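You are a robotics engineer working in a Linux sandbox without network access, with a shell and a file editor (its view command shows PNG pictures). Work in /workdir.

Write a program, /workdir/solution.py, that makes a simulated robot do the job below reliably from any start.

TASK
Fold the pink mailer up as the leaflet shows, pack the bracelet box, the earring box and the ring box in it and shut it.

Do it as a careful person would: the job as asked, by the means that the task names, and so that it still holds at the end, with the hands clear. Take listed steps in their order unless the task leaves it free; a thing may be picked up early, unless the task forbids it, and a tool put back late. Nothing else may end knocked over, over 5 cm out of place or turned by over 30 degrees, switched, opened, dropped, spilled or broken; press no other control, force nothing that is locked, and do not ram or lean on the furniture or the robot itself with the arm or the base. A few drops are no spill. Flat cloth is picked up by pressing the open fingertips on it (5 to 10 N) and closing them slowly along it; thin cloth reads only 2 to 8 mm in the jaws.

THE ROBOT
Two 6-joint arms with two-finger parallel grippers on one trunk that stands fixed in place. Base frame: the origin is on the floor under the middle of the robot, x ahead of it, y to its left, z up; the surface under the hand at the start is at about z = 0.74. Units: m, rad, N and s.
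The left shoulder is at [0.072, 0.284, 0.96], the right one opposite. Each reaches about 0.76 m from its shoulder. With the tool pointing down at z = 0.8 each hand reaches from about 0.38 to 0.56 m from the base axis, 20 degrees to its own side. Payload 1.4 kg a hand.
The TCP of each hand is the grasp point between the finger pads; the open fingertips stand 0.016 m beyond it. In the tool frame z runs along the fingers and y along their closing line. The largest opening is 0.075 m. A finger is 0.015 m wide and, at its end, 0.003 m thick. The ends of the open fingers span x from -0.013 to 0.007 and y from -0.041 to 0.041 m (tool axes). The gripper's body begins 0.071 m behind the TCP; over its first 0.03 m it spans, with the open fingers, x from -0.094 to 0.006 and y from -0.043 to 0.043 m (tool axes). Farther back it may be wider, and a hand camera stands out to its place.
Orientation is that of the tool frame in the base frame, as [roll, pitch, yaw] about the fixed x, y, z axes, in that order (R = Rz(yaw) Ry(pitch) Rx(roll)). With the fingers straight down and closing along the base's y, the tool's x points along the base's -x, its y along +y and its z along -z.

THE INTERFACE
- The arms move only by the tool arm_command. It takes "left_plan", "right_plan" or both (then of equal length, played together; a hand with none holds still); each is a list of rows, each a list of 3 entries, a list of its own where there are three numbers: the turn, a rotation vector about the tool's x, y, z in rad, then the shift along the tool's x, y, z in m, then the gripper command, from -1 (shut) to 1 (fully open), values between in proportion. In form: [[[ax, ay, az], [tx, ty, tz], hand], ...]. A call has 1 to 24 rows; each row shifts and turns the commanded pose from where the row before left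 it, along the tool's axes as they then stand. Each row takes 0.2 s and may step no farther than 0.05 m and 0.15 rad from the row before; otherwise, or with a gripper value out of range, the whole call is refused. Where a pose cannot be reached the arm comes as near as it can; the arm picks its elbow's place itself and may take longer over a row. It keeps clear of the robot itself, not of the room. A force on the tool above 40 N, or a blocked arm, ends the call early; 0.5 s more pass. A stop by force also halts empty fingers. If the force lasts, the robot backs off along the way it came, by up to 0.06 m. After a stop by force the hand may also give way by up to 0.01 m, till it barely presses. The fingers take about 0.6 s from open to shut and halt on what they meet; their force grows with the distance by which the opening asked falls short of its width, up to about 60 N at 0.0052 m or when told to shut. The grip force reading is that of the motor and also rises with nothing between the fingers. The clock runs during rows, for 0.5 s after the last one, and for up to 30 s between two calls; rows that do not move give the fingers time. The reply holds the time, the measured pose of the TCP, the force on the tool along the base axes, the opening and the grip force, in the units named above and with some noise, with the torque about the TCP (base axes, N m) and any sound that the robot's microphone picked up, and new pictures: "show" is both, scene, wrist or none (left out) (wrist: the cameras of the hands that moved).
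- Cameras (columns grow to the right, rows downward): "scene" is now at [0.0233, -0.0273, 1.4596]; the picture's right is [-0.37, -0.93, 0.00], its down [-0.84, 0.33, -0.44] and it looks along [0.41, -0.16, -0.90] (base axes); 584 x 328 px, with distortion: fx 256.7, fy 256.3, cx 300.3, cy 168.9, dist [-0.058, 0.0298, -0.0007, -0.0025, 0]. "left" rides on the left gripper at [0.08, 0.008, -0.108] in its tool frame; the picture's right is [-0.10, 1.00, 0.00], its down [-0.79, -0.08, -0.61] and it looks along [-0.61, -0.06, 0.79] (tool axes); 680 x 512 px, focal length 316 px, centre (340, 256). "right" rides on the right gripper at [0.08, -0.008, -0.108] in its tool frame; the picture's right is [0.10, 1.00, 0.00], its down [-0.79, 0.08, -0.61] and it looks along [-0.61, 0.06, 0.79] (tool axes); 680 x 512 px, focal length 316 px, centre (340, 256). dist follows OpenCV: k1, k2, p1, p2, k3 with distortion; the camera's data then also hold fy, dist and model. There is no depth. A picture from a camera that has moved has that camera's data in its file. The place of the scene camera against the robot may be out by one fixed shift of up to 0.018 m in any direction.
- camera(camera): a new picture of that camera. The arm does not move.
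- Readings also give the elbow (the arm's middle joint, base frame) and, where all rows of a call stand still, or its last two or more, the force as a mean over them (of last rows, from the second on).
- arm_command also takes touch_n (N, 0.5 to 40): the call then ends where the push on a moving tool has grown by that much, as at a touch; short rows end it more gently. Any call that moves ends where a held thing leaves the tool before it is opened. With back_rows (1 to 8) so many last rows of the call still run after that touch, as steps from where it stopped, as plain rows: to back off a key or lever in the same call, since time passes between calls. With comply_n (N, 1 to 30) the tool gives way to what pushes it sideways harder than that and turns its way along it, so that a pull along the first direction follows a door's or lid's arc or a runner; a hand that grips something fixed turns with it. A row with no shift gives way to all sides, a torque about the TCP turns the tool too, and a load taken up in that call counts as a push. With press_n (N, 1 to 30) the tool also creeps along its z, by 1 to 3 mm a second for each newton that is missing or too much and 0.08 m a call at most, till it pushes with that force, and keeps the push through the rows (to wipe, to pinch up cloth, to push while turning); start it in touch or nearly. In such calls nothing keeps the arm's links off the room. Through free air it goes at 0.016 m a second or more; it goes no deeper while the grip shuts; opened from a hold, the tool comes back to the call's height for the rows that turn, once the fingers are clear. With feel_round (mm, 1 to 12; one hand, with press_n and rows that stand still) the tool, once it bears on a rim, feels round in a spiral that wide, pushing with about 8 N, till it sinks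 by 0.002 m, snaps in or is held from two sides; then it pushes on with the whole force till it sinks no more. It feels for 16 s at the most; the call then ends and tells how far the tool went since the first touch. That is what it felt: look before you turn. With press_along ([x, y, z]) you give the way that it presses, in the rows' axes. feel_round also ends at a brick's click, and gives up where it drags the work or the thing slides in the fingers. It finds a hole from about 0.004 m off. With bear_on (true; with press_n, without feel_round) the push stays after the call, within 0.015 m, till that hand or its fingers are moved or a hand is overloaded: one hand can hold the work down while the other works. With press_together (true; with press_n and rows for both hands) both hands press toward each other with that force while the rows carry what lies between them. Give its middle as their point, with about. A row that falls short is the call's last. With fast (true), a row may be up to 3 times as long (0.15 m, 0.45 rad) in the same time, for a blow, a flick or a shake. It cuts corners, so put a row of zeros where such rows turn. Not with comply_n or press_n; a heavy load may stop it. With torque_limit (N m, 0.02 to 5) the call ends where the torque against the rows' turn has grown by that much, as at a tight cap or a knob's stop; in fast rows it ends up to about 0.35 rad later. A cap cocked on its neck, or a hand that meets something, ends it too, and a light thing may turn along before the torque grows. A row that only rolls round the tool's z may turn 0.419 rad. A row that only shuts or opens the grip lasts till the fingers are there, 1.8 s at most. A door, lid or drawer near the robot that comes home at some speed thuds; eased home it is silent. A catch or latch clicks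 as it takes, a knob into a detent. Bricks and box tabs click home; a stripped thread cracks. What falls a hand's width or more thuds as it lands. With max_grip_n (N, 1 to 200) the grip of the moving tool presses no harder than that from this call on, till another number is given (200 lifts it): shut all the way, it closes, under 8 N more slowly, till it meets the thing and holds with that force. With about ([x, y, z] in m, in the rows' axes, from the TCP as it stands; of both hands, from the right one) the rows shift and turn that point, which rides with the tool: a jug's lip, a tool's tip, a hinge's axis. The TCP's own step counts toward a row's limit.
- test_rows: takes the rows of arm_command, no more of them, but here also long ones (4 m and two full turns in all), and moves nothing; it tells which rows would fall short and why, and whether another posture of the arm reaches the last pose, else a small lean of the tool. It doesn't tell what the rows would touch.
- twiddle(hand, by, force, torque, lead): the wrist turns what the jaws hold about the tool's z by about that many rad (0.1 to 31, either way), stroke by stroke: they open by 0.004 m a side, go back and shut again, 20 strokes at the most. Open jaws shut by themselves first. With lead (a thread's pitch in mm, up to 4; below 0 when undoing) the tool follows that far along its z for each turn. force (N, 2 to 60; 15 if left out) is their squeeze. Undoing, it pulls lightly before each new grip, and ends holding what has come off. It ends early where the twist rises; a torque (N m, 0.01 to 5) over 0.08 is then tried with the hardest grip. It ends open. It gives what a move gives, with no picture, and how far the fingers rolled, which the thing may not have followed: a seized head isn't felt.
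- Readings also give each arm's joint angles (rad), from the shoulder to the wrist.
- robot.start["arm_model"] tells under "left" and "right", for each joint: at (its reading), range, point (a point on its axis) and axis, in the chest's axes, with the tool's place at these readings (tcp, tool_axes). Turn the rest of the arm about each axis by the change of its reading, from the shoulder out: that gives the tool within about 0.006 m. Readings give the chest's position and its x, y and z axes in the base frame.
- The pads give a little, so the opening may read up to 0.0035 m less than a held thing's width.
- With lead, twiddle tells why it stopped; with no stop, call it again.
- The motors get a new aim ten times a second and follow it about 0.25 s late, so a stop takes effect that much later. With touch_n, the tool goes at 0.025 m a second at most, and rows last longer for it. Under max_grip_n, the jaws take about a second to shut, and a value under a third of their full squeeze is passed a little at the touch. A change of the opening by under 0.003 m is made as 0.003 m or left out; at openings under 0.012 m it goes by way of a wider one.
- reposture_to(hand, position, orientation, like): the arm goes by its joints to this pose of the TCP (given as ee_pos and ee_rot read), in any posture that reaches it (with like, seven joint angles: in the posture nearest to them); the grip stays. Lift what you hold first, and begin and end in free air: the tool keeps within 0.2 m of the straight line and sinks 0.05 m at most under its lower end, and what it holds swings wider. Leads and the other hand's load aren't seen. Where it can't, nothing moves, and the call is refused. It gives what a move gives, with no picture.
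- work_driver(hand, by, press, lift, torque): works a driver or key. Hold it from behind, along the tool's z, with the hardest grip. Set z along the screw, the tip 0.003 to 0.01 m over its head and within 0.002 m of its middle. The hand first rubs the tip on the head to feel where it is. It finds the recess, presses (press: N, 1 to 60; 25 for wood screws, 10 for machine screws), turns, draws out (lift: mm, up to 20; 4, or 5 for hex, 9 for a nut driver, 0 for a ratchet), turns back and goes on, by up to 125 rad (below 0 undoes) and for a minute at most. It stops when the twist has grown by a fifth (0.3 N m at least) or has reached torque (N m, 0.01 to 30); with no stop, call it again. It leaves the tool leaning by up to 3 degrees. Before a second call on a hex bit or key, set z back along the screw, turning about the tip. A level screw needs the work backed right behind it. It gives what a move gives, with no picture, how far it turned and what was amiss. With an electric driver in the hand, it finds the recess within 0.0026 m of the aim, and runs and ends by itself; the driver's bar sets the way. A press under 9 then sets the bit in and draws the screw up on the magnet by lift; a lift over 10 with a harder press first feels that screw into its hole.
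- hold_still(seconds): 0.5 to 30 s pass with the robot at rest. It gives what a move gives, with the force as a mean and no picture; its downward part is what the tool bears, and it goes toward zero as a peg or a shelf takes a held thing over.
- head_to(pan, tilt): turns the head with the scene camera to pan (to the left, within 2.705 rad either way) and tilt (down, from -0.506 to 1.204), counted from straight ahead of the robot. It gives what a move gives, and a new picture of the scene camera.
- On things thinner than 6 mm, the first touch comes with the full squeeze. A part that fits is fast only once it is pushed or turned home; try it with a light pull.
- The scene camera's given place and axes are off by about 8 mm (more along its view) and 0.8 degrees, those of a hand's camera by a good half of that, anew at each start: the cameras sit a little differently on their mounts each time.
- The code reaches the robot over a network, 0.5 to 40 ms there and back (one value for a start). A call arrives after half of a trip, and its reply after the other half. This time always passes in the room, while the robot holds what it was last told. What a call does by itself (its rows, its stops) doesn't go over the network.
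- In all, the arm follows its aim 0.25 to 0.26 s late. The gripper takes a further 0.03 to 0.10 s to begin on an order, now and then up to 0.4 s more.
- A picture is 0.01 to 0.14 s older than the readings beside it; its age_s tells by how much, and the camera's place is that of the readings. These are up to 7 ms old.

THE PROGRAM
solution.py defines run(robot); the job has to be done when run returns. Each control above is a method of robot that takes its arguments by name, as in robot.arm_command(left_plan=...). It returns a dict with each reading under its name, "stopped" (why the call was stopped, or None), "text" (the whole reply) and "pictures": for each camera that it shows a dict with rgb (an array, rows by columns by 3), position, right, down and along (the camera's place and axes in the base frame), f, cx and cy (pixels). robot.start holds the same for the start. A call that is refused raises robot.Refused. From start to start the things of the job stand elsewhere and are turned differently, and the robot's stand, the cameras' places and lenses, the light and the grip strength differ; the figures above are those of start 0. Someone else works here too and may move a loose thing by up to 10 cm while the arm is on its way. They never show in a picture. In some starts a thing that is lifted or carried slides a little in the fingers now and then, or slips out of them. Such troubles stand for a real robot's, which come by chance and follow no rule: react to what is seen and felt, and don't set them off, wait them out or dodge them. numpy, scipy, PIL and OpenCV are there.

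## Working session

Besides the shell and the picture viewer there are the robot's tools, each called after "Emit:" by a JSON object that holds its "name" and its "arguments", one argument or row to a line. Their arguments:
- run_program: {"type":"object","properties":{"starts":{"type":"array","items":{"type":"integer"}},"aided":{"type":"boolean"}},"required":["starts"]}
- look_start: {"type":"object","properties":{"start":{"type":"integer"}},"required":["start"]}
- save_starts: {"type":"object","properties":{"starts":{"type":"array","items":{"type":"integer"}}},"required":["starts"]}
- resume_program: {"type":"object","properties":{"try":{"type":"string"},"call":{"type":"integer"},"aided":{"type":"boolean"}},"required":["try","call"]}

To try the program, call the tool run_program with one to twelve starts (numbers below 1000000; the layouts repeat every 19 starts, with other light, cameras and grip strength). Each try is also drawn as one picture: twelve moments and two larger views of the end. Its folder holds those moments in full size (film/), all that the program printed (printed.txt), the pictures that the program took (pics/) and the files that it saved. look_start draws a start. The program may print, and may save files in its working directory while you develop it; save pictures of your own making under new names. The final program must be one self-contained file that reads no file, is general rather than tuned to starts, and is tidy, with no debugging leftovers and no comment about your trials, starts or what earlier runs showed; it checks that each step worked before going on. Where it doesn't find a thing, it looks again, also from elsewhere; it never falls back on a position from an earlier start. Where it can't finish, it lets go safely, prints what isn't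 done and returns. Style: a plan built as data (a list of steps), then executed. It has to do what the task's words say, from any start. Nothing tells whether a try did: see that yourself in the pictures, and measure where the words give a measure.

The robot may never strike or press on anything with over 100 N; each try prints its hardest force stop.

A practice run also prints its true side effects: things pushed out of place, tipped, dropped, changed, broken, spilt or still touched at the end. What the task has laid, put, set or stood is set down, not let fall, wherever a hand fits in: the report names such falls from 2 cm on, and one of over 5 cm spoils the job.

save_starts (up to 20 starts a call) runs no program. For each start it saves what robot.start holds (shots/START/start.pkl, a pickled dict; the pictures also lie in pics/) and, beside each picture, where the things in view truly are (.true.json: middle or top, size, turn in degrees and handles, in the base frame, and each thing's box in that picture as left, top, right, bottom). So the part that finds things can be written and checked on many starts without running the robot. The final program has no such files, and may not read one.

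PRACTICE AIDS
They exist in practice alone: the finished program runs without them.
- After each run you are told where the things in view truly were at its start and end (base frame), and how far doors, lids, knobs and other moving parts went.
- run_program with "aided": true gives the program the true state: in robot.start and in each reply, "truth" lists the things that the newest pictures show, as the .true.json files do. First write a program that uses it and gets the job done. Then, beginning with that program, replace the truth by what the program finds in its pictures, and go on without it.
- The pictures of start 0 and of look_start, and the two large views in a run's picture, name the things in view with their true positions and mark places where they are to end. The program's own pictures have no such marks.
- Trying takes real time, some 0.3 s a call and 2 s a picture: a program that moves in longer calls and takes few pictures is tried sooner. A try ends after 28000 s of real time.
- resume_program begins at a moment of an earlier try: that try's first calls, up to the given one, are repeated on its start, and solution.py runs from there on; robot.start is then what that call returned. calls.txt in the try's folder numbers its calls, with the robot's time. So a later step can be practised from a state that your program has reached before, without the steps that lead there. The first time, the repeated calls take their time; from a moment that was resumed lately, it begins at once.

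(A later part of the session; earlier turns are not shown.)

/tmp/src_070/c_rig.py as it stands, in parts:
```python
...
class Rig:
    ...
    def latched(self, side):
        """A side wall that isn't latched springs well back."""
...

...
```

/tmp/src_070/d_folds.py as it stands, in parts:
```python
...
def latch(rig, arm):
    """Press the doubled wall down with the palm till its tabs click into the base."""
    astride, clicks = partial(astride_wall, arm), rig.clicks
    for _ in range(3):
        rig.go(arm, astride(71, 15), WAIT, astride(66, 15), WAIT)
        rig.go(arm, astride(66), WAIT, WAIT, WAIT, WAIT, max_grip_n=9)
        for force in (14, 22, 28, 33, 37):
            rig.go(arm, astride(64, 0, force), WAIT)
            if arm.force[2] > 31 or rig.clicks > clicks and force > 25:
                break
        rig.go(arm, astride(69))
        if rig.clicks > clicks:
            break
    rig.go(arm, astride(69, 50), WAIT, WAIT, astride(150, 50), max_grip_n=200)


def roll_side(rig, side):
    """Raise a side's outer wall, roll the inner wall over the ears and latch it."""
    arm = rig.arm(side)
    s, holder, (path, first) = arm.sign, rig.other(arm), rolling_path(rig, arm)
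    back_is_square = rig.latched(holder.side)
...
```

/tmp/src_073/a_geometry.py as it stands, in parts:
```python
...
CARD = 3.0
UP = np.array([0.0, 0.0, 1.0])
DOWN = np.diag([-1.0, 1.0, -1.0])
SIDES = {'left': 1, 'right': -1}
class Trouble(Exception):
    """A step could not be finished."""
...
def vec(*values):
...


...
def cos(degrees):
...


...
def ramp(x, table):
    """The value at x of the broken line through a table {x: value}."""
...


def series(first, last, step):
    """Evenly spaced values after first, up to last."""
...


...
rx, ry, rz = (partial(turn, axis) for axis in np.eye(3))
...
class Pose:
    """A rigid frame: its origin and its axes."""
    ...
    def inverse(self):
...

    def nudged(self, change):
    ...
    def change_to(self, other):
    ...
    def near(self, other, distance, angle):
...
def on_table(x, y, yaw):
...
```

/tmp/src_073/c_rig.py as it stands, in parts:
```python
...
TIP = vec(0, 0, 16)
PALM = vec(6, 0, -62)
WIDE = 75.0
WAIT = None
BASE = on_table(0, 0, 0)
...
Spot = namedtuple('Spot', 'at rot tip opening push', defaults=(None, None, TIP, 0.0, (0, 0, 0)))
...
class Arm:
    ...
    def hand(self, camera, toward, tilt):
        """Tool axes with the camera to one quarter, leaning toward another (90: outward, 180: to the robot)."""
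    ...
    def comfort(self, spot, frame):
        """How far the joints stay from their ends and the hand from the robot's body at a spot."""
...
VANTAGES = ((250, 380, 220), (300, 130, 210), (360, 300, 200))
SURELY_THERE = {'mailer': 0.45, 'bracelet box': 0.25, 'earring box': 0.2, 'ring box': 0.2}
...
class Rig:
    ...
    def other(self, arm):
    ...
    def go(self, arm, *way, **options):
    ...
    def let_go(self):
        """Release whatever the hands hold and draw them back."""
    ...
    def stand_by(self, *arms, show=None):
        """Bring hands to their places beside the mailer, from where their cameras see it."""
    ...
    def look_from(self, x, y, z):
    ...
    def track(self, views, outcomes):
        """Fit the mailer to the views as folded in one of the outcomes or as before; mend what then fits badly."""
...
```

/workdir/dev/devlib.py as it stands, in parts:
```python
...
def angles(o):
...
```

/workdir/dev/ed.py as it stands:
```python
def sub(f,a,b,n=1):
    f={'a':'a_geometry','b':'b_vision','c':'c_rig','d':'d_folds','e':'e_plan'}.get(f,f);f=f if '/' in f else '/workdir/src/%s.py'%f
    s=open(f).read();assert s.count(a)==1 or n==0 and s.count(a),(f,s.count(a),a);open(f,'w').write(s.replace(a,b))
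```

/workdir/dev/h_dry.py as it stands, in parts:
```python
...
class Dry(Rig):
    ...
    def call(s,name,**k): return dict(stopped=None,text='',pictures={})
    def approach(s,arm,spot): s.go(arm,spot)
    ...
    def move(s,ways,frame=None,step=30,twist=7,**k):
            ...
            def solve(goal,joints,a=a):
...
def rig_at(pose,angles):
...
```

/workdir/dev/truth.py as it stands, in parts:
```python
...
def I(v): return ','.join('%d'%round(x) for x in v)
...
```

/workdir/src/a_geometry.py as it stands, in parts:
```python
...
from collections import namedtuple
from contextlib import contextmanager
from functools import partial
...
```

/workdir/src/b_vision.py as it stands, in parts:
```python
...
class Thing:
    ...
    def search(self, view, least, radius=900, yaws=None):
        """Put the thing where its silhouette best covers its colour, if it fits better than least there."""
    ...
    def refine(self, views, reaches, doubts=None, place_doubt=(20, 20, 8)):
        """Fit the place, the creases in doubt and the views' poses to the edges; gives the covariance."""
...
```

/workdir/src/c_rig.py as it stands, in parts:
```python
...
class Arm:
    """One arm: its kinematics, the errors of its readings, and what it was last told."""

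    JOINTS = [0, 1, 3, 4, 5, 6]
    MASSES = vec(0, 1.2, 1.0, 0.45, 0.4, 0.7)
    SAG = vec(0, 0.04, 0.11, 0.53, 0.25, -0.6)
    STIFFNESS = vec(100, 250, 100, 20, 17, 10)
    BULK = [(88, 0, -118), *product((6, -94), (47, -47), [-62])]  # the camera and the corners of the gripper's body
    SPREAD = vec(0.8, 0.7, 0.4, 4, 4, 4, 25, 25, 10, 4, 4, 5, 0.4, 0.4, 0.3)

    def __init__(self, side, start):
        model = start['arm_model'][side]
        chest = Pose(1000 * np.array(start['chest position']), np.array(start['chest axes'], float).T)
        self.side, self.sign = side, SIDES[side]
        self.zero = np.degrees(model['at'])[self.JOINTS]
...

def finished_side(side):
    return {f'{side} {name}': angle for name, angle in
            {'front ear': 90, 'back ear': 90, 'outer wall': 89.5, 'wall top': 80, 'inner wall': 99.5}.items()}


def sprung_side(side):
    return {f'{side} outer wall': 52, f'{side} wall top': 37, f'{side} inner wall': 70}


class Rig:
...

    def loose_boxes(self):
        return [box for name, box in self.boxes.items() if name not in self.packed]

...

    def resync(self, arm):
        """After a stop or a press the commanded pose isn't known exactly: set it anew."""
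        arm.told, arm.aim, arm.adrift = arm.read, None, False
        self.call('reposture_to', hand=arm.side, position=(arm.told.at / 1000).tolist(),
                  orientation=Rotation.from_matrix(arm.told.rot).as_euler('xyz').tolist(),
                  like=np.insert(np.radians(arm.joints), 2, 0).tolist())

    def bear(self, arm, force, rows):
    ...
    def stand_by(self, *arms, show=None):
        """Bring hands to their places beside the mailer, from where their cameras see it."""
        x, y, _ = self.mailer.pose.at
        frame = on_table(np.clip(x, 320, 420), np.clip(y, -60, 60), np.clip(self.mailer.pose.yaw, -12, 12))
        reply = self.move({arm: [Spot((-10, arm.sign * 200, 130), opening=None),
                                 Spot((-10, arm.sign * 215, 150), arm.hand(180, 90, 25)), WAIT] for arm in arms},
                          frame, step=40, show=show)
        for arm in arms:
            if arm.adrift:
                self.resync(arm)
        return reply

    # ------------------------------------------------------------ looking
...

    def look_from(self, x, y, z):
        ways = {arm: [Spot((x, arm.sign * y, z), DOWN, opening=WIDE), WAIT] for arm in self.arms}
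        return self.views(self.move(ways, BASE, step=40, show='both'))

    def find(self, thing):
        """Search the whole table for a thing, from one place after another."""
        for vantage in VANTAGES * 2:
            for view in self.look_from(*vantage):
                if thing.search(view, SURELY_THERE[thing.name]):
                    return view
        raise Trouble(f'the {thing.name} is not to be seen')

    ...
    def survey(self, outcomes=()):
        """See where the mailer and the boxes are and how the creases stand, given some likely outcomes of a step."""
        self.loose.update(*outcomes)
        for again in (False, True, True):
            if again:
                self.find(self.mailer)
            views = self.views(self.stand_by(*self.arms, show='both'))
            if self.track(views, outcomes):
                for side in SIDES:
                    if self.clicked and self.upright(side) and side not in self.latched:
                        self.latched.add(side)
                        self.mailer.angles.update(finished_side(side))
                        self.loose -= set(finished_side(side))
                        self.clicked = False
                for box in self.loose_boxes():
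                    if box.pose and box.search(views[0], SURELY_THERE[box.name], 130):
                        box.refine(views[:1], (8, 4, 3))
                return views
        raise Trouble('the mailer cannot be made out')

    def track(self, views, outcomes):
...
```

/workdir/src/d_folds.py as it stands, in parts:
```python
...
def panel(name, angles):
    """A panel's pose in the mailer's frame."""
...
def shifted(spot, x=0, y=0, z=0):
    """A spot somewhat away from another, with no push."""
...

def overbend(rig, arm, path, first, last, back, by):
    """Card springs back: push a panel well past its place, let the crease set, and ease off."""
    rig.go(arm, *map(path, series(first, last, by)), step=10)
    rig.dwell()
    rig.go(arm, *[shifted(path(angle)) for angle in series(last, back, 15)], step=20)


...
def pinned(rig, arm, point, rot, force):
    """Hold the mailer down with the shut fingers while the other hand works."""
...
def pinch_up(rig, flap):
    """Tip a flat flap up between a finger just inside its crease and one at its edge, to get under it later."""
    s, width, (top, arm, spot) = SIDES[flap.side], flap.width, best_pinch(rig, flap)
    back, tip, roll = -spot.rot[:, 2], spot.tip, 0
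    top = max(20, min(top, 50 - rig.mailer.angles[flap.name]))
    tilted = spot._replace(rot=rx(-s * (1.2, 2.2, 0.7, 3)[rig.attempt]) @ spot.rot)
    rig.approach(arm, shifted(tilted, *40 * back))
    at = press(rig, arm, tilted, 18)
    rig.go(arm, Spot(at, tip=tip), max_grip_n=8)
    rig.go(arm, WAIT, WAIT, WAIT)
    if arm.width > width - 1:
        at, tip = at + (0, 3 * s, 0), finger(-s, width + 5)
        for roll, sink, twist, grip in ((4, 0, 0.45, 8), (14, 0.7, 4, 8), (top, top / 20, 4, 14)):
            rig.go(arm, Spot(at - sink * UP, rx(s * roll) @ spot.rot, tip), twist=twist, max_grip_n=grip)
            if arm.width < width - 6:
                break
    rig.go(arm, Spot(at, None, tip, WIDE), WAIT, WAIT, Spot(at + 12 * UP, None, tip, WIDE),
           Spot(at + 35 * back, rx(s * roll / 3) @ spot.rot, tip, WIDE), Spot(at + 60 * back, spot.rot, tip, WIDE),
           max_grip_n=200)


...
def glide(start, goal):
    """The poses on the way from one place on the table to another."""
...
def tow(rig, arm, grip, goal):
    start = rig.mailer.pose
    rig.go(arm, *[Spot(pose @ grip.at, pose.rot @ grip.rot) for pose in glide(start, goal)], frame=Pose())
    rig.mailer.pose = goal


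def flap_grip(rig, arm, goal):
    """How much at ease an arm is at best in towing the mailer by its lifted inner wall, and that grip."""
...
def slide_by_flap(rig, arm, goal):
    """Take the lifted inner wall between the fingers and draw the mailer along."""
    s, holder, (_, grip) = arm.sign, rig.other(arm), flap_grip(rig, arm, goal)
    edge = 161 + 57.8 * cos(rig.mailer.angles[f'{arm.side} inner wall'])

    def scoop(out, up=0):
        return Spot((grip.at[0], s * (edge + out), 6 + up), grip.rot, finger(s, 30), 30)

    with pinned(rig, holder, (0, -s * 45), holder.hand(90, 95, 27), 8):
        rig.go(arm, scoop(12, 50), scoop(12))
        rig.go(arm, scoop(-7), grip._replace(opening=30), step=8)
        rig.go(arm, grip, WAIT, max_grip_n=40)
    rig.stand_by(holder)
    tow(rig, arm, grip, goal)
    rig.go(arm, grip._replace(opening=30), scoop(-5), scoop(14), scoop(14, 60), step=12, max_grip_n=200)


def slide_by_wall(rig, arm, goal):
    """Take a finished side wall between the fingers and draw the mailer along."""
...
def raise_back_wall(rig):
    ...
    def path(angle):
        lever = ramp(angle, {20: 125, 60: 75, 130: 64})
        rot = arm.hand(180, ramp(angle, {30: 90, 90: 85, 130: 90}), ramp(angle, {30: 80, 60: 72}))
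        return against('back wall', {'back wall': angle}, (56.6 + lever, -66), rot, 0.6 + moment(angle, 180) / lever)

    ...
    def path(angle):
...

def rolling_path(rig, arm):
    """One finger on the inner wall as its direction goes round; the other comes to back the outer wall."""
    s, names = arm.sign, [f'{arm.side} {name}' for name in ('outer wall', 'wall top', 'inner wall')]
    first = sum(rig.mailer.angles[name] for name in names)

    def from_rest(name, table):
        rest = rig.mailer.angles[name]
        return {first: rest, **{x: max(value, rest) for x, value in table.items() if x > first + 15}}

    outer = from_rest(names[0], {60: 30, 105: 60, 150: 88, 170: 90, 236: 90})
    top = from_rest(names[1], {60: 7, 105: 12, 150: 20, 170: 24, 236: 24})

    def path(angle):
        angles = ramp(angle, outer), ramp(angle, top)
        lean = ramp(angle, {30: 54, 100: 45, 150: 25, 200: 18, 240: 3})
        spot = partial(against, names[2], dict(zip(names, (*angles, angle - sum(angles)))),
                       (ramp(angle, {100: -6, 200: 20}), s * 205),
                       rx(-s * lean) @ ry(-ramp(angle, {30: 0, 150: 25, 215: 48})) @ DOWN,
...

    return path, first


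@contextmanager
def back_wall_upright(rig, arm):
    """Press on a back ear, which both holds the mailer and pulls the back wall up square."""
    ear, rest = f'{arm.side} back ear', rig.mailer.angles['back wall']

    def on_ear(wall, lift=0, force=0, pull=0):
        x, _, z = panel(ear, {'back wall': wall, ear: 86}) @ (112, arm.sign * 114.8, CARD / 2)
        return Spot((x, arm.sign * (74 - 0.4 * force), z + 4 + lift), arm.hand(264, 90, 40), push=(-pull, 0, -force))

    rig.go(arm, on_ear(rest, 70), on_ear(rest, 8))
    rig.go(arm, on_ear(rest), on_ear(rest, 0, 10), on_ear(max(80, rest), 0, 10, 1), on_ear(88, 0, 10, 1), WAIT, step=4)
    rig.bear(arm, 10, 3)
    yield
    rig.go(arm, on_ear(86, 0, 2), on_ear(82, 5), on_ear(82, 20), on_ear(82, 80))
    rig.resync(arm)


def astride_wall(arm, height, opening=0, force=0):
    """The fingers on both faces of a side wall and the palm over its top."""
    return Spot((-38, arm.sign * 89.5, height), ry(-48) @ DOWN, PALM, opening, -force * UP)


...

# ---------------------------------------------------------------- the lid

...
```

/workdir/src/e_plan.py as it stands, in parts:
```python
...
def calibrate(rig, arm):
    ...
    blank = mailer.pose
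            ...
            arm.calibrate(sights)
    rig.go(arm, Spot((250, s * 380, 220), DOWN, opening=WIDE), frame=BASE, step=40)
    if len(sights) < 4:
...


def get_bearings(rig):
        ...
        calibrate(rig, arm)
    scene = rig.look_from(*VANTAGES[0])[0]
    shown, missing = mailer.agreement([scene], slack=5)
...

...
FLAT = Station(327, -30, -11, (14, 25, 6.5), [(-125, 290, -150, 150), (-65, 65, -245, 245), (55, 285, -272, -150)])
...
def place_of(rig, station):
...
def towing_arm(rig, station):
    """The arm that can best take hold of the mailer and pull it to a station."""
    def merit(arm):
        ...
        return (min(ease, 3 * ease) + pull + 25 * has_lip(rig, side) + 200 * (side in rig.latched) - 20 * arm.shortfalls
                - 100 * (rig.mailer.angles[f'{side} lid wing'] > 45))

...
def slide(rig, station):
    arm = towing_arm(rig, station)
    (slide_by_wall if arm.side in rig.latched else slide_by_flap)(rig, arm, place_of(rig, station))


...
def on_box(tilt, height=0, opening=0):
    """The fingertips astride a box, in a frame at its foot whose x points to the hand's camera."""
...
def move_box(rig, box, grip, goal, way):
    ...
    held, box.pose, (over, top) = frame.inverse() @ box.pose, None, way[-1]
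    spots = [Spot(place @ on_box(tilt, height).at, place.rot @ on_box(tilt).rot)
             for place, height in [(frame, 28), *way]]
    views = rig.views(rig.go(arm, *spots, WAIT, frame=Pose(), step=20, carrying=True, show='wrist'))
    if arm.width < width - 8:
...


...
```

```bash
cd /workdir/dev; cp ../src/d_folds.py /tmp/d_keep.py; for t in 78 84 98 106; do sed -i "s/ramp(angle, {30: [0-9]*, 90: 85, 130: 90})/ramp(angle, {30: $t, 90: 85, 130: 90})/" ../src/d_folds.py; echo $t; ./h_dry.py -1 "[(318,-34,-11),(305,-30,-11),(350,-30,-11),(327,-70,-11),(327,10,-11),(327,-30,-22),(327,-30,0)]" "back" | tr '\n' '|'; echo; done; cp /tmp/d_keep.py ../src/d_folds.py
```

```text
78
                        back|   318,-34,-11       8r4  11 w49 |   305,-30,-11       8r4  -2 w50 |   350,-30,-11       8r4  33 w52 |   327,-70,-11       3r3  14 w37 |    327,10,-11       8r4  14 w70 |   327,-30,-22       8r3  -5 w72 |     327,-30,0 g12   0r3  13 w51 |
84
                        back|   318,-34,-11       8r4  11 w74 |   305,-30,-11       8r4  -2 w76 |   350,-30,-11       8r4  33 w77 |   327,-70,-11       8r4  14 w57 |    327,10,-11      11r4  14 w89 |   327,-30,-22       8r3  -5 w90 |     327,-30,0       8r4  13 w55 |
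98
                        back|   318,-34,-11      16r4  11 w108|   305,-30,-11      16r4  -2 w108|   350,-30,-11      16r4  33 w109|   327,-70,-11      13r4  14 w102|    327,10,-11      16r4  14 w111|   327,-30,-22       8r3  -5 w110|     327,-30,0      12r4  13 w102|
106
                        back|   318,-34,-11      16r4  11 w114|   305,-30,-11      13r3  -2 w113|   350,-30,-11      16r4  33 w116|   327,-70,-11      16r4  14 w108|    327,10,-11      14r3  14 w118|   327,-30,-22       1r3  -5 w118|     327,-30,0      16r4  13 w110|
```

```bash
cd /workdir/dev; cat /tmp/w.py; time python3 /tmp/w.py > /tmp/w_before.txt; cat /tmp/w_before.txt
```

```text
import sys;sys.path.insert(0,'/workdir/dev')
from h_dry import *
for k in list(range(19))+[(319,-30,-11),(305,-55,-17),(305,-5,-5),(356,-55,-5)]:
    m=lay2.layout(k)[0] if type(k)==int else k;r=rig_at(on_table(m[0]+8,m[1],m[2]),{});r.table_front=250 if k in(2,3,4,6,11,12,13,18) else 185
    out=[]
    for a in r.arms:
        top,b,sp=best_pinch(r,LIPS[a.side]);here=r.mailer.pose
        h=r.other(a);pin=h.comfort(Spot((0,-a.sign*45,5),h.hand(90,95,27)),here)
        out.append('%s: by %s tilt %3.0f roll %2d grip %4.0f pin %3.0f'%(a.side[0],b.side[0],np.degrees(np.arcsin(sp.rot[0,2])),top,flap_grip(r,a,place_of(r,FLAT))[0],pin))
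    t=time.process_time();a=towing_arm(r,FLAT).side
    print('%2s %14s'%(k if type(k)==int else '',I(m)),' | '.join(out),a,'%.1f'%(time.process_time()-t),best_pinch(r,WING)[0] if type(k)!=int else '')
 0   290,-159,-19 l: by l tilt  15 roll 44 grip   12 pin  18 | r: by r tilt -14 roll 44 grip  -19 pin  56 left 0.6 
 1    341,-65,-21 l: by l tilt   0 roll 44 grip   12 pin  37 | r: by r tilt -14 roll 44 grip    9 pin  52 left 0.7 
 2      464,28,27 l: by l tilt  15 roll 40 grip   12 pin  31 | r: by r tilt  15 roll 44 grip   -3 pin  69 left 0.9 
 3     363,-55,23 l: by r tilt   0 roll 44 grip    6 pin  32 | r: by r tilt   0 roll 44 grip    8 pin  61 right 0.8 
 4    443,-67,-15 l: by l tilt  15 roll 44 grip   11 pin  64 | r: by r tilt   0 roll 40 grip   10 pin  49 left 0.7 
 5    308,-196,16 l: by r tilt -14 roll 44 grip    7 pin  15 | r: by r tilt   0 roll 44 grip    0 pin  52 left 0.7 
 6      369,-6,17 l: by l tilt   0 roll 40 grip   10 pin  46 | r: by r tilt   0 roll 44 grip   10 pin  54 right 0.7 
 7     356,71,-17 l: by l tilt   0 roll 44 grip   11 pin  64 | r: by l tilt   0 roll 44 grip   10 pin  37 right 0.7 
 8    277,-49,-10 l: by l tilt   0 roll 44 grip   12 pin  29 | r: by r tilt -14 roll 44 grip    9 pin  42 left 0.5 
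 9      367,22,31 l: by l tilt -14 roll 40 grip   -4 pin  33 | r: by r tilt   0 roll 44 grip  -14 pin  46 left 0.6 
10    395,-130,22 l: by r tilt   0 roll 44 grip   10 pin  19 | r: by r tilt   0 roll 44 grip  -14 pin  70 left 0.7 
11     450,103,-3 l: by l tilt   0 roll 44 grip   11 pin  59 | r: by l tilt  15 roll 44 grip   10 pin  43 right 0.6 
12     420,-23,15 l: by l tilt  15 roll 44 grip   12 pin  42 | r: by r tilt   0 roll 44 grip    9 pin  70 left 0.7 
13       421,5,-7 l: by l tilt   0 roll 44 grip   12 pin  69 | r: by r tilt  15 roll 44 grip   10 pin  54 left 0.6 
14     262,-155,6 l: by r tilt -14 roll 44 grip    7 pin  23 | r: by r tilt -14 roll 44 grip   10 pin  19 left 0.5 
15      319,62,16 l: by l tilt -14 roll 44 grip    7 pin  60 | r: by r tilt   0 roll 44 grip   10 pin  34 right 0.6 
16    258,-134,14 l: by l tilt -14 roll 32 grip  -21 pin  23 | r: by r tilt   0 roll 40 grip   10 pin   4 right 0.7 
17     325,25,-35 l: by l tilt   0 roll 44 grip   10 pin  32 | r: by r tilt -14 roll 40 grip  -23 pin  26 left 1.0 
18   380,-184,-33 l: by r tilt   0 roll 44 grip   10 pin  33 | r: by r tilt   0 roll 44 grip   -1 pin  26 left 0.9 
      319,-30,-11 l: by l tilt   0 roll 44 grip   12 pin  40 | r: by r tilt   0 roll 44 grip   10 pin  58 left 0.6 44
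      305,-55,-17 l: by l tilt   0 roll 44 grip   12 pin  32 | r: by r tilt -14 roll 44 grip    7 pin  60 left 0.6 44
        305,-5,-5 l: by l tilt   0 roll 44 grip   12 pin  43 | r: by r tilt   0 roll 44 grip   10 pin  48 left 0.6 44
       356,-55,-5 l: by l tilt   0 roll 40 grip   12 pin  47 | r: by r tilt   0 roll 44 grip   10 pin  68 left 0.6 44
real	0m32.717s
user	0m32.843s
sys	0m0.068s
```

```bash
cd /workdir/dev; cat > /tmp/p1.py <<'E'
import sys;sys.path.insert(0,'/workdir/dev')
from ed import sub
# comfort
sub('c','''        """How far the joints stay from their ends and the hand from the robot's body at a spot."""''','''        """How far the joints stay from their ends, the elbow from straight and the hand from the robot's body."""''')
sub('c','''*(self.limits[:, 1] - joints), *room) - gap''','''*(self.limits[:, 1] - joints), joints[2] / 3, *room) - gap''')
sub('d','product((0, 38), (0, -15, 10, 20, 30))','product((0, 38), (0, -15, -28, 10, 20, 30, 42))')
E
python3 /tmp/p1.py; python3 /tmp/w.py > /tmp/w_after.txt; cat /tmp/w_after.txt
```

```text
 0   290,-159,-19 l: by l tilt  15 roll 44 grip   12 pin  18 | r: by r tilt -14 roll 44 grip    7 pin  30 left 0.9 
 1    341,-65,-21 l: by l tilt   0 roll 44 grip   12 pin  37 | r: by r tilt -14 roll 44 grip    9 pin  33 left 1.0 
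 2      464,28,27 l: by l tilt  15 roll 40 grip   12 pin  19 | r: by r tilt  15 roll 44 grip   -3 pin  35 left 1.1 
 3     363,-55,23 l: by r tilt   0 roll 44 grip    6 pin  32 | r: by r tilt   0 roll 44 grip    8 pin  38 right 1.1 
 4    443,-67,-15 l: by l tilt  15 roll 44 grip   11 pin  37 | r: by r tilt   0 roll 40 grip   10 pin  24 left 1.0 
 5    308,-196,16 l: by r tilt -14 roll 44 grip    7 pin  15 | r: by r tilt   0 roll 44 grip    0 pin  29 left 0.9 
 6      369,-6,17 l: by l tilt   0 roll 40 grip   10 pin  35 | r: by r tilt   0 roll 44 grip   10 pin  40 right 1.0 
 7     356,71,-17 l: by l tilt   0 roll 44 grip   11 pin  37 | r: by l tilt   0 roll 44 grip   10 pin  37 right 1.1 
 8    277,-49,-10 l: by l tilt   0 roll 44 grip   12 pin  29 | r: by r tilt -14 roll 44 grip    9 pin  41 left 0.8 
 9      367,22,31 l: by l tilt -14 roll 40 grip   -4 pin  31 | r: by r tilt   0 roll 44 grip  -14 pin  43 left 1.3 
10    395,-130,22 l: by r tilt   0 roll 44 grip   10 pin  19 | r: by r tilt   0 roll 44 grip  -14 pin  30 left 1.2 
11     450,103,-3 l: by l tilt   0 roll 44 grip   11 pin  25 | r: by l tilt  15 roll 44 grip   10 pin  34 right 1.0 
12     420,-23,15 l: by l tilt  15 roll 44 grip   12 pin  32 | r: by r tilt   0 roll 44 grip    9 pin  35 left 1.0 
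13       421,5,-7 l: by l tilt   0 roll 44 grip   12 pin  35 | r: by r tilt  15 roll 44 grip   10 pin  33 left 0.9 
14     262,-155,6 l: by r tilt -14 roll 44 grip    7 pin  23 | r: by r tilt -14 roll 44 grip   10 pin  19 left 0.8 
15      319,62,16 l: by l tilt -14 roll 44 grip    7 pin  36 | r: by r tilt   0 roll 44 grip   10 pin  34 right 0.9 
16    258,-134,14 l: by l tilt -14 roll 32 grip  -17 pin  23 | r: by r tilt   0 roll 40 grip   10 pin   4 right 1.0 
17     325,25,-35 l: by l tilt   0 roll 44 grip   10 pin  32 | r: by r tilt -14 roll 40 grip  -17 pin  26 left 1.3 
18   380,-184,-33 l: by r tilt   0 roll 44 grip   10 pin  33 | r: by r tilt   0 roll 44 grip    7 pin  10 left 1.1 
      319,-30,-11 l: by l tilt   0 roll 44 grip   12 pin  40 | r: by r tilt   0 roll 44 grip   10 pin  39 left 0.9 44
      305,-55,-17 l: by l tilt   0 roll 44 grip   12 pin  32 | r: by r tilt -14 roll 44 grip    7 pin  37 left 1.0 44
        305,-5,-5 l: by l tilt   0 roll 44 grip   12 pin  43 | r: by r tilt   0 roll 44 grip   10 pin  42 left 0.9 44
       356,-55,-5 l: by l tilt   0 roll 40 grip   12 pin  43 | r: by r tilt   0 roll 44 grip   10 pin  35 left 0.9 44
```

```bash
cd /workdir/dev; ./sv.sh 073_start28 0 175; cat > /tmp/w9.py <<'E'
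import sys;sys.path.insert(0,'/workdir/dev')
from h_dry import *
r=rig_at(on_table(375,22,31),{});r.table_front=185;goal=place_of(r,FLAT)
for arm in r.arms:
  side=arm.side;angles = {f'{side} outer wall': 2, f'{side} wall top': 6, f'{side} inner wall': 32}
  for tilt in (50,):
    for x, swing in product((-38,0, 38), (-42,-28,-15,0,10,20,30,42)):
        grip = Spot(panel(f'{side} inner wall', angles) @ (x, arm.sign * 200, CARD / 2), arm.hand(180, 90, tilt) @ ry(-swing))
        out=[]
        for pose in (r.mailer.pose, goal):
            rot = pose.rot @ grip.rot;q,gap=arm.solve(Pose(pose @ grip.at - rot @ grip.tip, rot),arm.joints)
            out.append('%4.0f %s'%(min(arm.comfort(s,pose) for s in (grip,shifted(grip,0,arm.sign*25,-10))),I(q)))
        print(side,x,swing,*out)
E
python3 /tmp/w9.py
```

```text
== /workdir/runs/073_start28/dev.txt
0s #0 [0] find and boxes  > 367,22,31 
54s #20 [1] move boxes way  > 367,22,31 
107s #47 [1] lift an edge to pull by  > 365,24,31 Li=12
136s #58 [1] lift an edge to pull by (try 1) > 356,23,29 Li=19
168s #70 [1] lift an edge to pull by (try 2) > 348,17,32 Ri=15
197s #84 [1] slide   !TROUBLE stopped in row 2 (right hand): the force on the tool passed it > 348,17,32 
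227s #97 [1] slide  (try 1) !TROUBLE stopped in row 8 (right hand): the force on the tool passed it > 348,17,32 
255s #109 [1] slide  (try 2) > 313,-22,-9 Ri=21+3
284s #120 [3] lift right wing  > 311,-20,-7 Rw=3
313s #132 [3] lift right wing (try 1) > 310,-23,-7 Rw=21
342s #144 [3] crease front   > 310,-25,-6 f=17
374s #155 [4] crease back   > 314,-28,-7 b=24
404s #165 [4] raise back   > 315,-28,-7 b=75 lid=-14
440s #175 [5] move boxes way  > 315,-28,-7 
left -38 -42   -5 -3,48,124,42,35,-11  -20 11,70,70,88,54,-35
left -38 -28  -14 -6,35,142,16,36,5    7 8,64,79,79,50,-33
left -38 -15  -20 -6,26,158,-11,39,21   26 4,52,97,60,45,-26
left -38 0  -32 -3,23,175,-47,47,39   38 1,40,117,34,41,-15
left -38 10  -62 -1,21,175,-49,52,42   37 -1,33,130,15,39,-6
left -38 20  -99 6,14,175,-46,63,50   22 -2,28,143,-7,39,4
left -38 30 -140 52,-4,175,-26,118,90    4 -2,27,155,-33,40,15
left -38 42 -166 83,24,175,-29,151,118  -13 -2,35,166,-70,45,28
left 0 -42   28 -7,52,114,52,37,-15  -36 11,72,62,88,54,-31
left 0 -28   -6 -9,39,132,27,37,-1   -3 8,71,62,88,49,-32
left 0 -15  -19 -10,29,148,1,38,14   19 5,58,84,66,45,-25
left 0 0  -32 -9,22,166,-32,45,32   34 2,45,106,39,41,-14
left 0 10  -45 -6,24,175,-56,52,42   37 1,37,120,18,39,-4
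left 0 20  -79 -3,24,175,-60,58,46   36 0,32,134,-4,39,7
left 0 30 -105 6,20,175,-60,72,54   29 -1,30,146,-30,41,18
left 0 42 -178 66,26,175,-49,146,110   17 0,35,158,-63,47,30
left 38 -42   26 -9,57,102,61,39,-19  -53 11,74,54,88,53,-28
left 38 -28   27 -12,44,121,36,37,-5  -19 8,74,53,88,49,-28
left 38 -15   -0 -13,33,138,11,38,10   11 6,65,68,74,44,-24
left 38 0  -25 -13,24,156,-21,43,27   30 3,50,94,44,41,-12
left 38 10  -37 -11,23,167,-44,49,37   36 2,42,110,22,39,-2
left 38 20  -47 -7,29,175,-69,58,46   36 1,36,124,-1,40,9
left 38 30  -61 -3,36,175,-81,66,51   38 1,33,137,-26,42,20
left 38 42  -66 15,39,175,-88,93,63   26 2,36,149,-57,48,31
right -38 -42  -97 15,73,48,88,66,-39   18 -3,58,103,70,49,-33
right -38 -28  -68 11,74,46,88,59,-37   17 -8,47,118,52,45,-26
right -38 -15  -39 8,75,45,88,53,-36  -17 -12,36,133,34,42,-18
right -38 0   -6 5,75,45,87,46,-37  -31 -16,25,149,11,40,-7
right -38 10   16 3,63,68,66,42,-32  -42 -18,19,161,-8,40,2
right -38 20   27 1,53,87,45,37,-24  -56 -19,19,172,-33,40,12
right -38 30   32 -1,46,103,22,34,-14  -79 -22,24,175,-45,39,13
right -38 42   29 -2,41,121,-10,32,2 -132 -32,44,175,-65,31,9
right 0 -42 -113 15,76,40,88,64,-36   10 -4,63,91,78,50,-33
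right 0 -28  -83 12,77,37,88,57,-33   27 -8,51,107,59,46,-26
right 0 -15  -54 10,78,35,88,52,-32   20 -12,40,123,40,42,-18
right 0 0  -19 7,80,32,88,45,-32  -14 -15,29,140,15,40,-6
right 0 10    7 5,71,51,73,41,-29  -33 -16,23,152,-5,40,3
right 0 20   22 3,59,75,48,37,-20  -48 -17,21,164,-29,41,14
right 0 30   29 2,51,94,23,34,-9  -59 -17,28,175,-62,45,25
right 0 42   30 1,45,113,-10,34,7  -77 -18,47,175,-88,44,30
right 38 -42 -131 16,79,32,88,62,-33    1 -5,69,76,86,50,-34
right 38 -28 -100 13,81,28,88,55,-30   20 -9,56,95,66,46,-27
right 38 -15  -70 11,83,24,88,50,-28   37 -12,45,112,46,42,-18
right 38 0  -34 8,86,20,88,44,-26   24 -14,33,131,19,40,-5
right 38 10  -12 7,88,16,88,40,-25    5 -16,27,144,-1,40,5
right 38 20   17 5,66,60,53,37,-17  -10 -16,24,156,-25,42,15
right 38 30   25 4,56,83,25,35,-5  -21 -16,27,167,-53,45,26
right 38 42   32 3,49,104,-9,35,11  -31 -13,41,175,-88,53,36
```

```bash
cd /workdir/dev; cat > /tmp/p2.py <<'E'
import sys;sys.path.insert(0,'/workdir/dev')
from ed import sub
sub('a','from contextlib import contextmanager','from contextlib import contextmanager, nullcontext')
# half tow
sub('e','''    arm = towing_arm(rig, station)
    (slide_by_wall if arm.side in rig.latched else slide_by_flap)(rig, arm, place_of(rig, station))
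''','''    """Draw the mailer to a station, or half-way if no grip suits the whole way."""
    arm, here, goal = towing_arm(rig, station), rig.mailer.pose, place_of(rig, station)
    if arm.side in rig.latched:
        slide_by_wall(rig, arm, goal)
    else:
        slide_by_flap(rig, arm, goal if flap_grip(rig, arm, goal)[0] > 2 else here.nudged(here.change_to(goal) / 2))
''')
sub('e','''- 100 * (rig.mailer.angles[f'{side} lid wing'] > 45))''','''- 100 * (rig.mailer.angles[f'{side} lid wing'] > 45 or rig.sprung(side)))''')
sub('c','''    def loose_boxes(self):''','''    def sprung(self, side):
        return 20 < self.mailer.angles[f'{side} outer wall'] <= 80

    def loose_boxes(self):''')
sub('d','''    with pinned(rig, holder, (0, -s * 45), holder.hand(90, 95, 27), 8):''','''    with nullcontext() if rig.sprung(holder.side) else pinned(rig, holder, (0, -s * 45), holder.hand(90, 95, 27), 8):''')
# back wall
sub('d','ramp(angle, {30: 90, 90: 85, 130: 90})','ramp(angle, {30: 97, 90: 85, 130: 90})')
# cross pinch
sub('d','''    rig.approach(arm, shifted(tilted, *40 * back))
''','''    if arm.side != flap.side:
        rig.go(rig.other(arm), aside(rig.other(arm)), frame=BASE, step=40)
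    rig.approach(arm, shifted(tilted, *40 * back))
''')
sub('c','''def finished_side(side):''','''def aside(arm, vantage=VANTAGES[0]):
    """A hand held well above the table on its own side."""
    return Spot(np.multiply(vantage, (1, arm.sign, 1)), DOWN, opening=WIDE)


def side_panels(side):
    return [f'{side} {name}' for name in ('outer wall', 'wall top', 'inner wall')]


def finished_side(side):''')
sub('c','''    return {f'{side} {name}': angle for name, angle in
            {'front ear': 90, 'back ear': 90, 'outer wall': 89.5, 'wall top': 80, 'inner wall': 99.5}.items()}
''','''    return {f'{side} front ear': 90, f'{side} back ear': 90, **dict(zip(side_panels(side), (89.5, 80, 99.5)))}
''')
sub('c','''    return {f'{side} outer wall': 52, f'{side} wall top': 37, f'{side} inner wall': 70}
''','''    return dict(zip(side_panels(side), (50, 45, 60)))
''')
sub('c','''    def look_from(self, x, y, z):
        ways = {arm: [Spot((x, arm.sign * y, z), DOWN, opening=WIDE), WAIT] for arm in self.arms}
''','''    def look_from(self, vantage):
        ways = {arm: [aside(arm, vantage), WAIT] for arm in self.arms}
''')
sub('c','self.look_from(*vantage)','self.look_from(vantage)')
sub('e','rig.look_from(*VANTAGES[','rig.look_from(VANTAGES[',0)
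sub('e','rig.go(arm, Spot((250, s * 380, 220), DOWN, opening=WIDE), frame=BASE, step=40)','rig.go(arm, aside(arm), frame=BASE, step=40)')
# stand by and survey
sub('c','''    def resync(self, arm):
        """After a stop or a press the commanded pose isn't known exactly: set it anew."""
        arm.told, arm.aim, arm.adrift = arm.read, None, False
        self.call('reposture_to', hand=arm.side, position=(arm.told.at / 1000).tolist(),
                  orientation=Rotation.from_matrix(arm.told.rot).as_euler('xyz').tolist(),
                  like=np.insert(np.radians(arm.joints), 2, 0).tolist())
''','''    def reposture(self, arm, pose, joints):
        self.call('reposture_to', hand=arm.side, position=(pose.at / 1000).tolist(),
                  orientation=Rotation.from_matrix(pose.rot).as_euler('xyz').tolist(),
                  like=np.insert(np.radians(joints), 2, 0).tolist())
        arm.told, arm.aim, arm.adrift = pose, None, False

    def resync(self, arm):
        """After a stop or a press the commanded pose isn't known exactly: set it anew."""
        arm.told, arm.aim = arm.read, None
        self.reposture(arm, arm.read, arm.joints)

    def unwind(self, arm):
        """Take a hand aside by the arm's joints, out of a posture from which no straight way leads there."""
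        pose = Pose(BASE @ aside(arm).at + TIP, DOWN)
        self.reposture(arm, pose, arm.solve(pose, arm.EASY)[0])
''')
sub('c','''    STIFFNESS = vec(''','''    EASY = vec(0, 0, 110, 70, 90, 0)
    STIFFNESS = vec(''')
sub('c','''        reply = self.move({arm: [Spot((-10, arm.sign * 200, 130), opening=None),
                                 Spot((-10, arm.sign * 215, 150), arm.hand(180, 90, 25)), WAIT] for arm in arms},
                          frame, step=40, show=show)
        for arm in arms:
            if arm.adrift:
                self.resync(arm)
        return reply
''','''        ahead = {arm: np.clip((frame.inverse() @ arm.pose @ TIP)[0], -10, 70) for arm in arms}
        reply = self.move({arm: [Spot((ahead[arm], arm.sign * 200, 130), opening=None),
                                 Spot((-10, arm.sign * 215, 150), arm.hand(180, 90, 25)), WAIT] for arm in arms},
                          frame, step=40, show=show)
        for arm in arms:
            if not arm.told.near(arm.read, 15, 8):
                self.resync(arm)
                raise Trouble(f'the {arm.side} hand fell short of its place')
            if arm.adrift:
                self.resync(arm)
        return reply
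''')
sub('c','''        for again in (False, True, True):
            if again:
                self.find(self.mailer)
            views = self.views(self.stand_by(*self.arms, show='both'))
            if self.track(views, outcomes):
                for side in SIDES:
                    if self.clicked and self.upright(side) and side not in self.latched:
                        self.latched.add(side)
                        self.mailer.angles.update(finished_side(side))
                        self.loose -= set(finished_side(side))
                        self.clicked = False
                for box in self.loose_boxes():
                    if box.pose and box.search(views[0], SURELY_THERE[box.name], 130):
                        box.refine(views[:1], (8, 4, 3))
                return views
        raise Trouble('the mailer cannot be made out')
''','''        for _ in range(3):
            views = self.look_on()
            if self.track(views, outcomes):
                break
            self.find(self.mailer)
        else:
            raise Trouble('the mailer cannot be made out')
        for side in SIDES:
            if self.clicked and self.upright(side) and side not in self.latched:
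                self.latched.add(side)
                self.mailer.angles.update(finished_side(side))
                self.loose -= set(finished_side(side))
                self.clicked = False
        for box in self.loose_boxes():
            if box.pose and box.search(views[0], SURELY_THERE[box.name], 130):
                box.refine(views[:1], (8, 4, 3))
''')
sub('c','''    def find(self, thing):''','''    def look_on(self):
        """All cameras' views of the mailer, with both hands standing by."""
        try:
            return self.views(self.stand_by(*self.arms, show='both'))
        except Trouble as trouble:
            print(f'While standing by: {trouble}')
        self.let_go()
        for arm in self.arms:
            self.unwind(arm)
        return self.views(self.stand_by(*self.arms, show='both'))

    def find(self, thing):''')
# side walls
sub('d','''def rolling_path(rig, arm):
    """One finger on the inner wall as its direction goes round; the other comes to back the outer wall."""
    s, names = arm.sign, [f'{arm.side} {name}' for name in ('outer wall', 'wall top', 'inner wall')]
    first = sum(rig.mailer.angles[name] for name in names)

    def from_rest(name, table):
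        rest = rig.mailer.angles[name]
        return {first: rest, **{x: max(value, rest) for x, value in table.items() if x > first + 15}}

    outer = from_rest(names[0], {60: 30, 105: 60, 150: 88, 170: 90, 236: 90})
    top = from_rest(names[1], {60: 7, 105: 12, 150: 20, 170: 24, 236: 24})
''','''def rolling_path(arm, rests=(0, 0, 0)):
    """One finger on the inner wall as its direction goes round; the other comes to back the outer wall."""
    s, names, first = arm.sign, side_panels(arm.side), sum(rests)

    def from_rest(rest, table):
        return {first: rest, **{x: max(value, rest) for x, value in table.items() if x > first + 15}}

    outer = from_rest(rests[0], {60: 30, 105: 60, 150: 88, 170: 90, 236: 90})
    top = from_rest(rests[1], {60: 7, 105: 12, 150: 20, 170: 24, 236: 24})
''')
sub('d','''    return path, first

''','''    return path


def stand_up(rig, arm):
    """Raise a side by its inner wall, or by its outer one if it has been rolled before and has sprung back."""
    s, names = arm.sign, side_panels(arm.side)
    outer, top, inner = rests = [rig.mailer.angles[name] for name in names]
    if outer > 20 and top + inner > 55:
        spot, upright = rolling_path(arm)(170), panel(names[0], {names[0]: 90})
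        way = [carried(spot, panel(names[0], {names[0]: angle}) @ upright.inverse())
               for angle in series(max(36, outer - 8), 90, 8)]
        rig.go(arm, shifted(way[0], *-80 * way[0].rot[:, 2]), shifted(way[0]), step=15)
        return rig.go(arm, *way, step=10)
    path, first = rolling_path(arm, rests), sum(rests)
    if first < 45:
        rig.go(arm, Spot((-6, s * 234, 65), path(first).rot), Spot((-6, s * 224, 5)),
               Spot((-6, s * (161 + 45 * cos(first)), 5), push=(0, -s, 0)), step=15)
    else:
        rig.go(arm, shifted(path(first), 0, s * 40, 50), shifted(path(first), 0, s * 15, 5), step=15)
    rig.go(arm, *map(path, series(first + 5, 170, 8)), step=10)

''')
s=open('/workdir/src/d_folds.py').read();a=s.index('def astride_wall');b=s.index('# ---------------------------------------------------------------- the lid')
s=s[:a]+'''def astride_wall(arm, height, opening=0, force=0, tilt=48):
    """The fingers on both faces of a side wall and the palm over its top."""
    return Spot((-38, arm.sign * 89.5, height), ry(-tilt) @ DOWN, PALM, opening, -force * UP)


def roll_over(rig, arm):
    """Turn the inner wall down and squeeze it to the outer one; if its tabs jam on the base, squeeze lower down."""
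    rig.go(arm, *map(rolling_path(arm), series(174, 236, 6)), step=5)
    for tilt in (48, 41, 41, 38):
        squeeze = astride_wall(arm, 71, tilt=tilt)
        rig.go(arm, squeeze._replace(opening=arm.width + 5 if tilt < 48 else None), squeeze, WAIT, WAIT, WAIT,
               max_grip_n=55)
        if arm.width < 11:
            break
    if arm.width < 6.5:
        raise Trouble(f'the {arm.side} wall is not between the fingers')


# The jaws' opening, their squeeze, and the palm's load in turn: a squeeze brings the tabs over their slots,
# and easing it lets the palm push them down.
COAXING = ((0, 5, 28), (0, 5, 28), (13, 30, 28), (13, 30, 28), (9, 30, 22), (0, 55, 22))


def latch(rig, arm):
    """Bear on the doubled wall with the palm till its tabs click in."""
    astride, extra = partial(astride_wall, arm), -10
    rig.go(arm, astride(71), WAIT, astride(66), WAIT, max_grip_n=5)
    for opening, squeeze, load in COAXING * 5:
        try:
            rig.go(arm, astride(64, opening, load + extra), WAIT, WAIT, max_grip_n=squeeze)
            extra += np.clip(load - arm.force[2], -5, 5)
        except Trouble:
            extra -= 5
        if rig.clicked:
            break
    rig.go(arm, astride(69, 13))
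    rig.go(arm, astride(69, WIDE), WAIT, WAIT, shifted(astride(170, WIDE), y=14 * arm.sign), max_grip_n=200)


def roll_side(rig, side):
    """Raise a side's outer wall, roll the inner wall over the ears and latch it."""
    arm = rig.arm(side)
    holder = rig.other(arm)
    if rig.upright(side):
        rig.go(arm, astride_wall(arm, 170, 40), astride_wall(arm, 71, 40))
        return latch(rig, arm)
    back_is_square = holder.side in rig.latched
    with pinned(rig, holder, (-5, holder.sign * 35), holder.hand(100, 95, 27), 10):
        stand_up(rig, arm)
        if back_is_square:
            roll_over(rig, arm)
            latch(rig, arm)
    if not back_is_square:
        with back_wall_upright(rig, holder):
            roll_over(rig, arm)
        latch(rig, arm)


'''+s[b:];open('/workdir/src/d_folds.py','w').write(s)
sub('d','''def overbend(''','''def carried(spot, frame):
    """A spot that is given in a frame, as seen from outside that frame."""
    return spot._replace(at=frame @ spot.at, rot=frame.rot @ spot.rot, push=frame.rot @ spot.push)


def overbend(''')
sub('d','''    start = rig.mailer.pose
    rig.go(arm, *[Spot(pose @ grip.at, pose.rot @ grip.rot) for pose in glide(start, goal)], frame=Pose())
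''','''    rig.go(arm, *[carried(grip, pose) for pose in glide(rig.mailer.pose, goal)], frame=Pose())
''')
sub('e','''    spots = [Spot(place @ on_box(tilt, height).at, place.rot @ on_box(tilt).rot)
             for place, height in [(frame, 28), *way]]
''','''    spots = [carried(on_box(tilt, height), place) for place, height in [(frame, 28), *way]]
''')
E
python3 /tmp/p2.py; grep -n "survey(" ../src/*.py h_*.py; python3 - <<'E'
import sys;sys.path.insert(0,'/workdir/dev');sys.argv=['x']
from h_dry import *
r=Dry(Bot)
for a in r.arms:
    p=Pose(BASE@aside(a).at+TIP,DOWN);print(a.solve(p,a.EASY),a.joints)
E
```

```text
../src/c_rig.py:393:    def survey(self, outcomes=()):
../src/e_plan.py:345:            rig.survey(step.outcomes)
h_local.py:55:for _ in kw.get('latched',()): rig.clicked=True;rig.survey()
h_local.py:56:rig.survey()
h_real.py:57:    def survey(s,expected=()):
h_real.py:59:        try: views=super().survey(expected)
(array([-18.9,  -5.6, 110.1,  74.7,  90. , -18.9]), np.float64(0.010643810791866338)) [33.4 19.9 87.  72.6 89.6 33.2]
(array([-18.9,  -5.6, 110.1,  74.7,  90. , -18.9]), np.float64(0.010731768359873972)) [22.  22.2 83.9 73.7 89.6 21.7]
```

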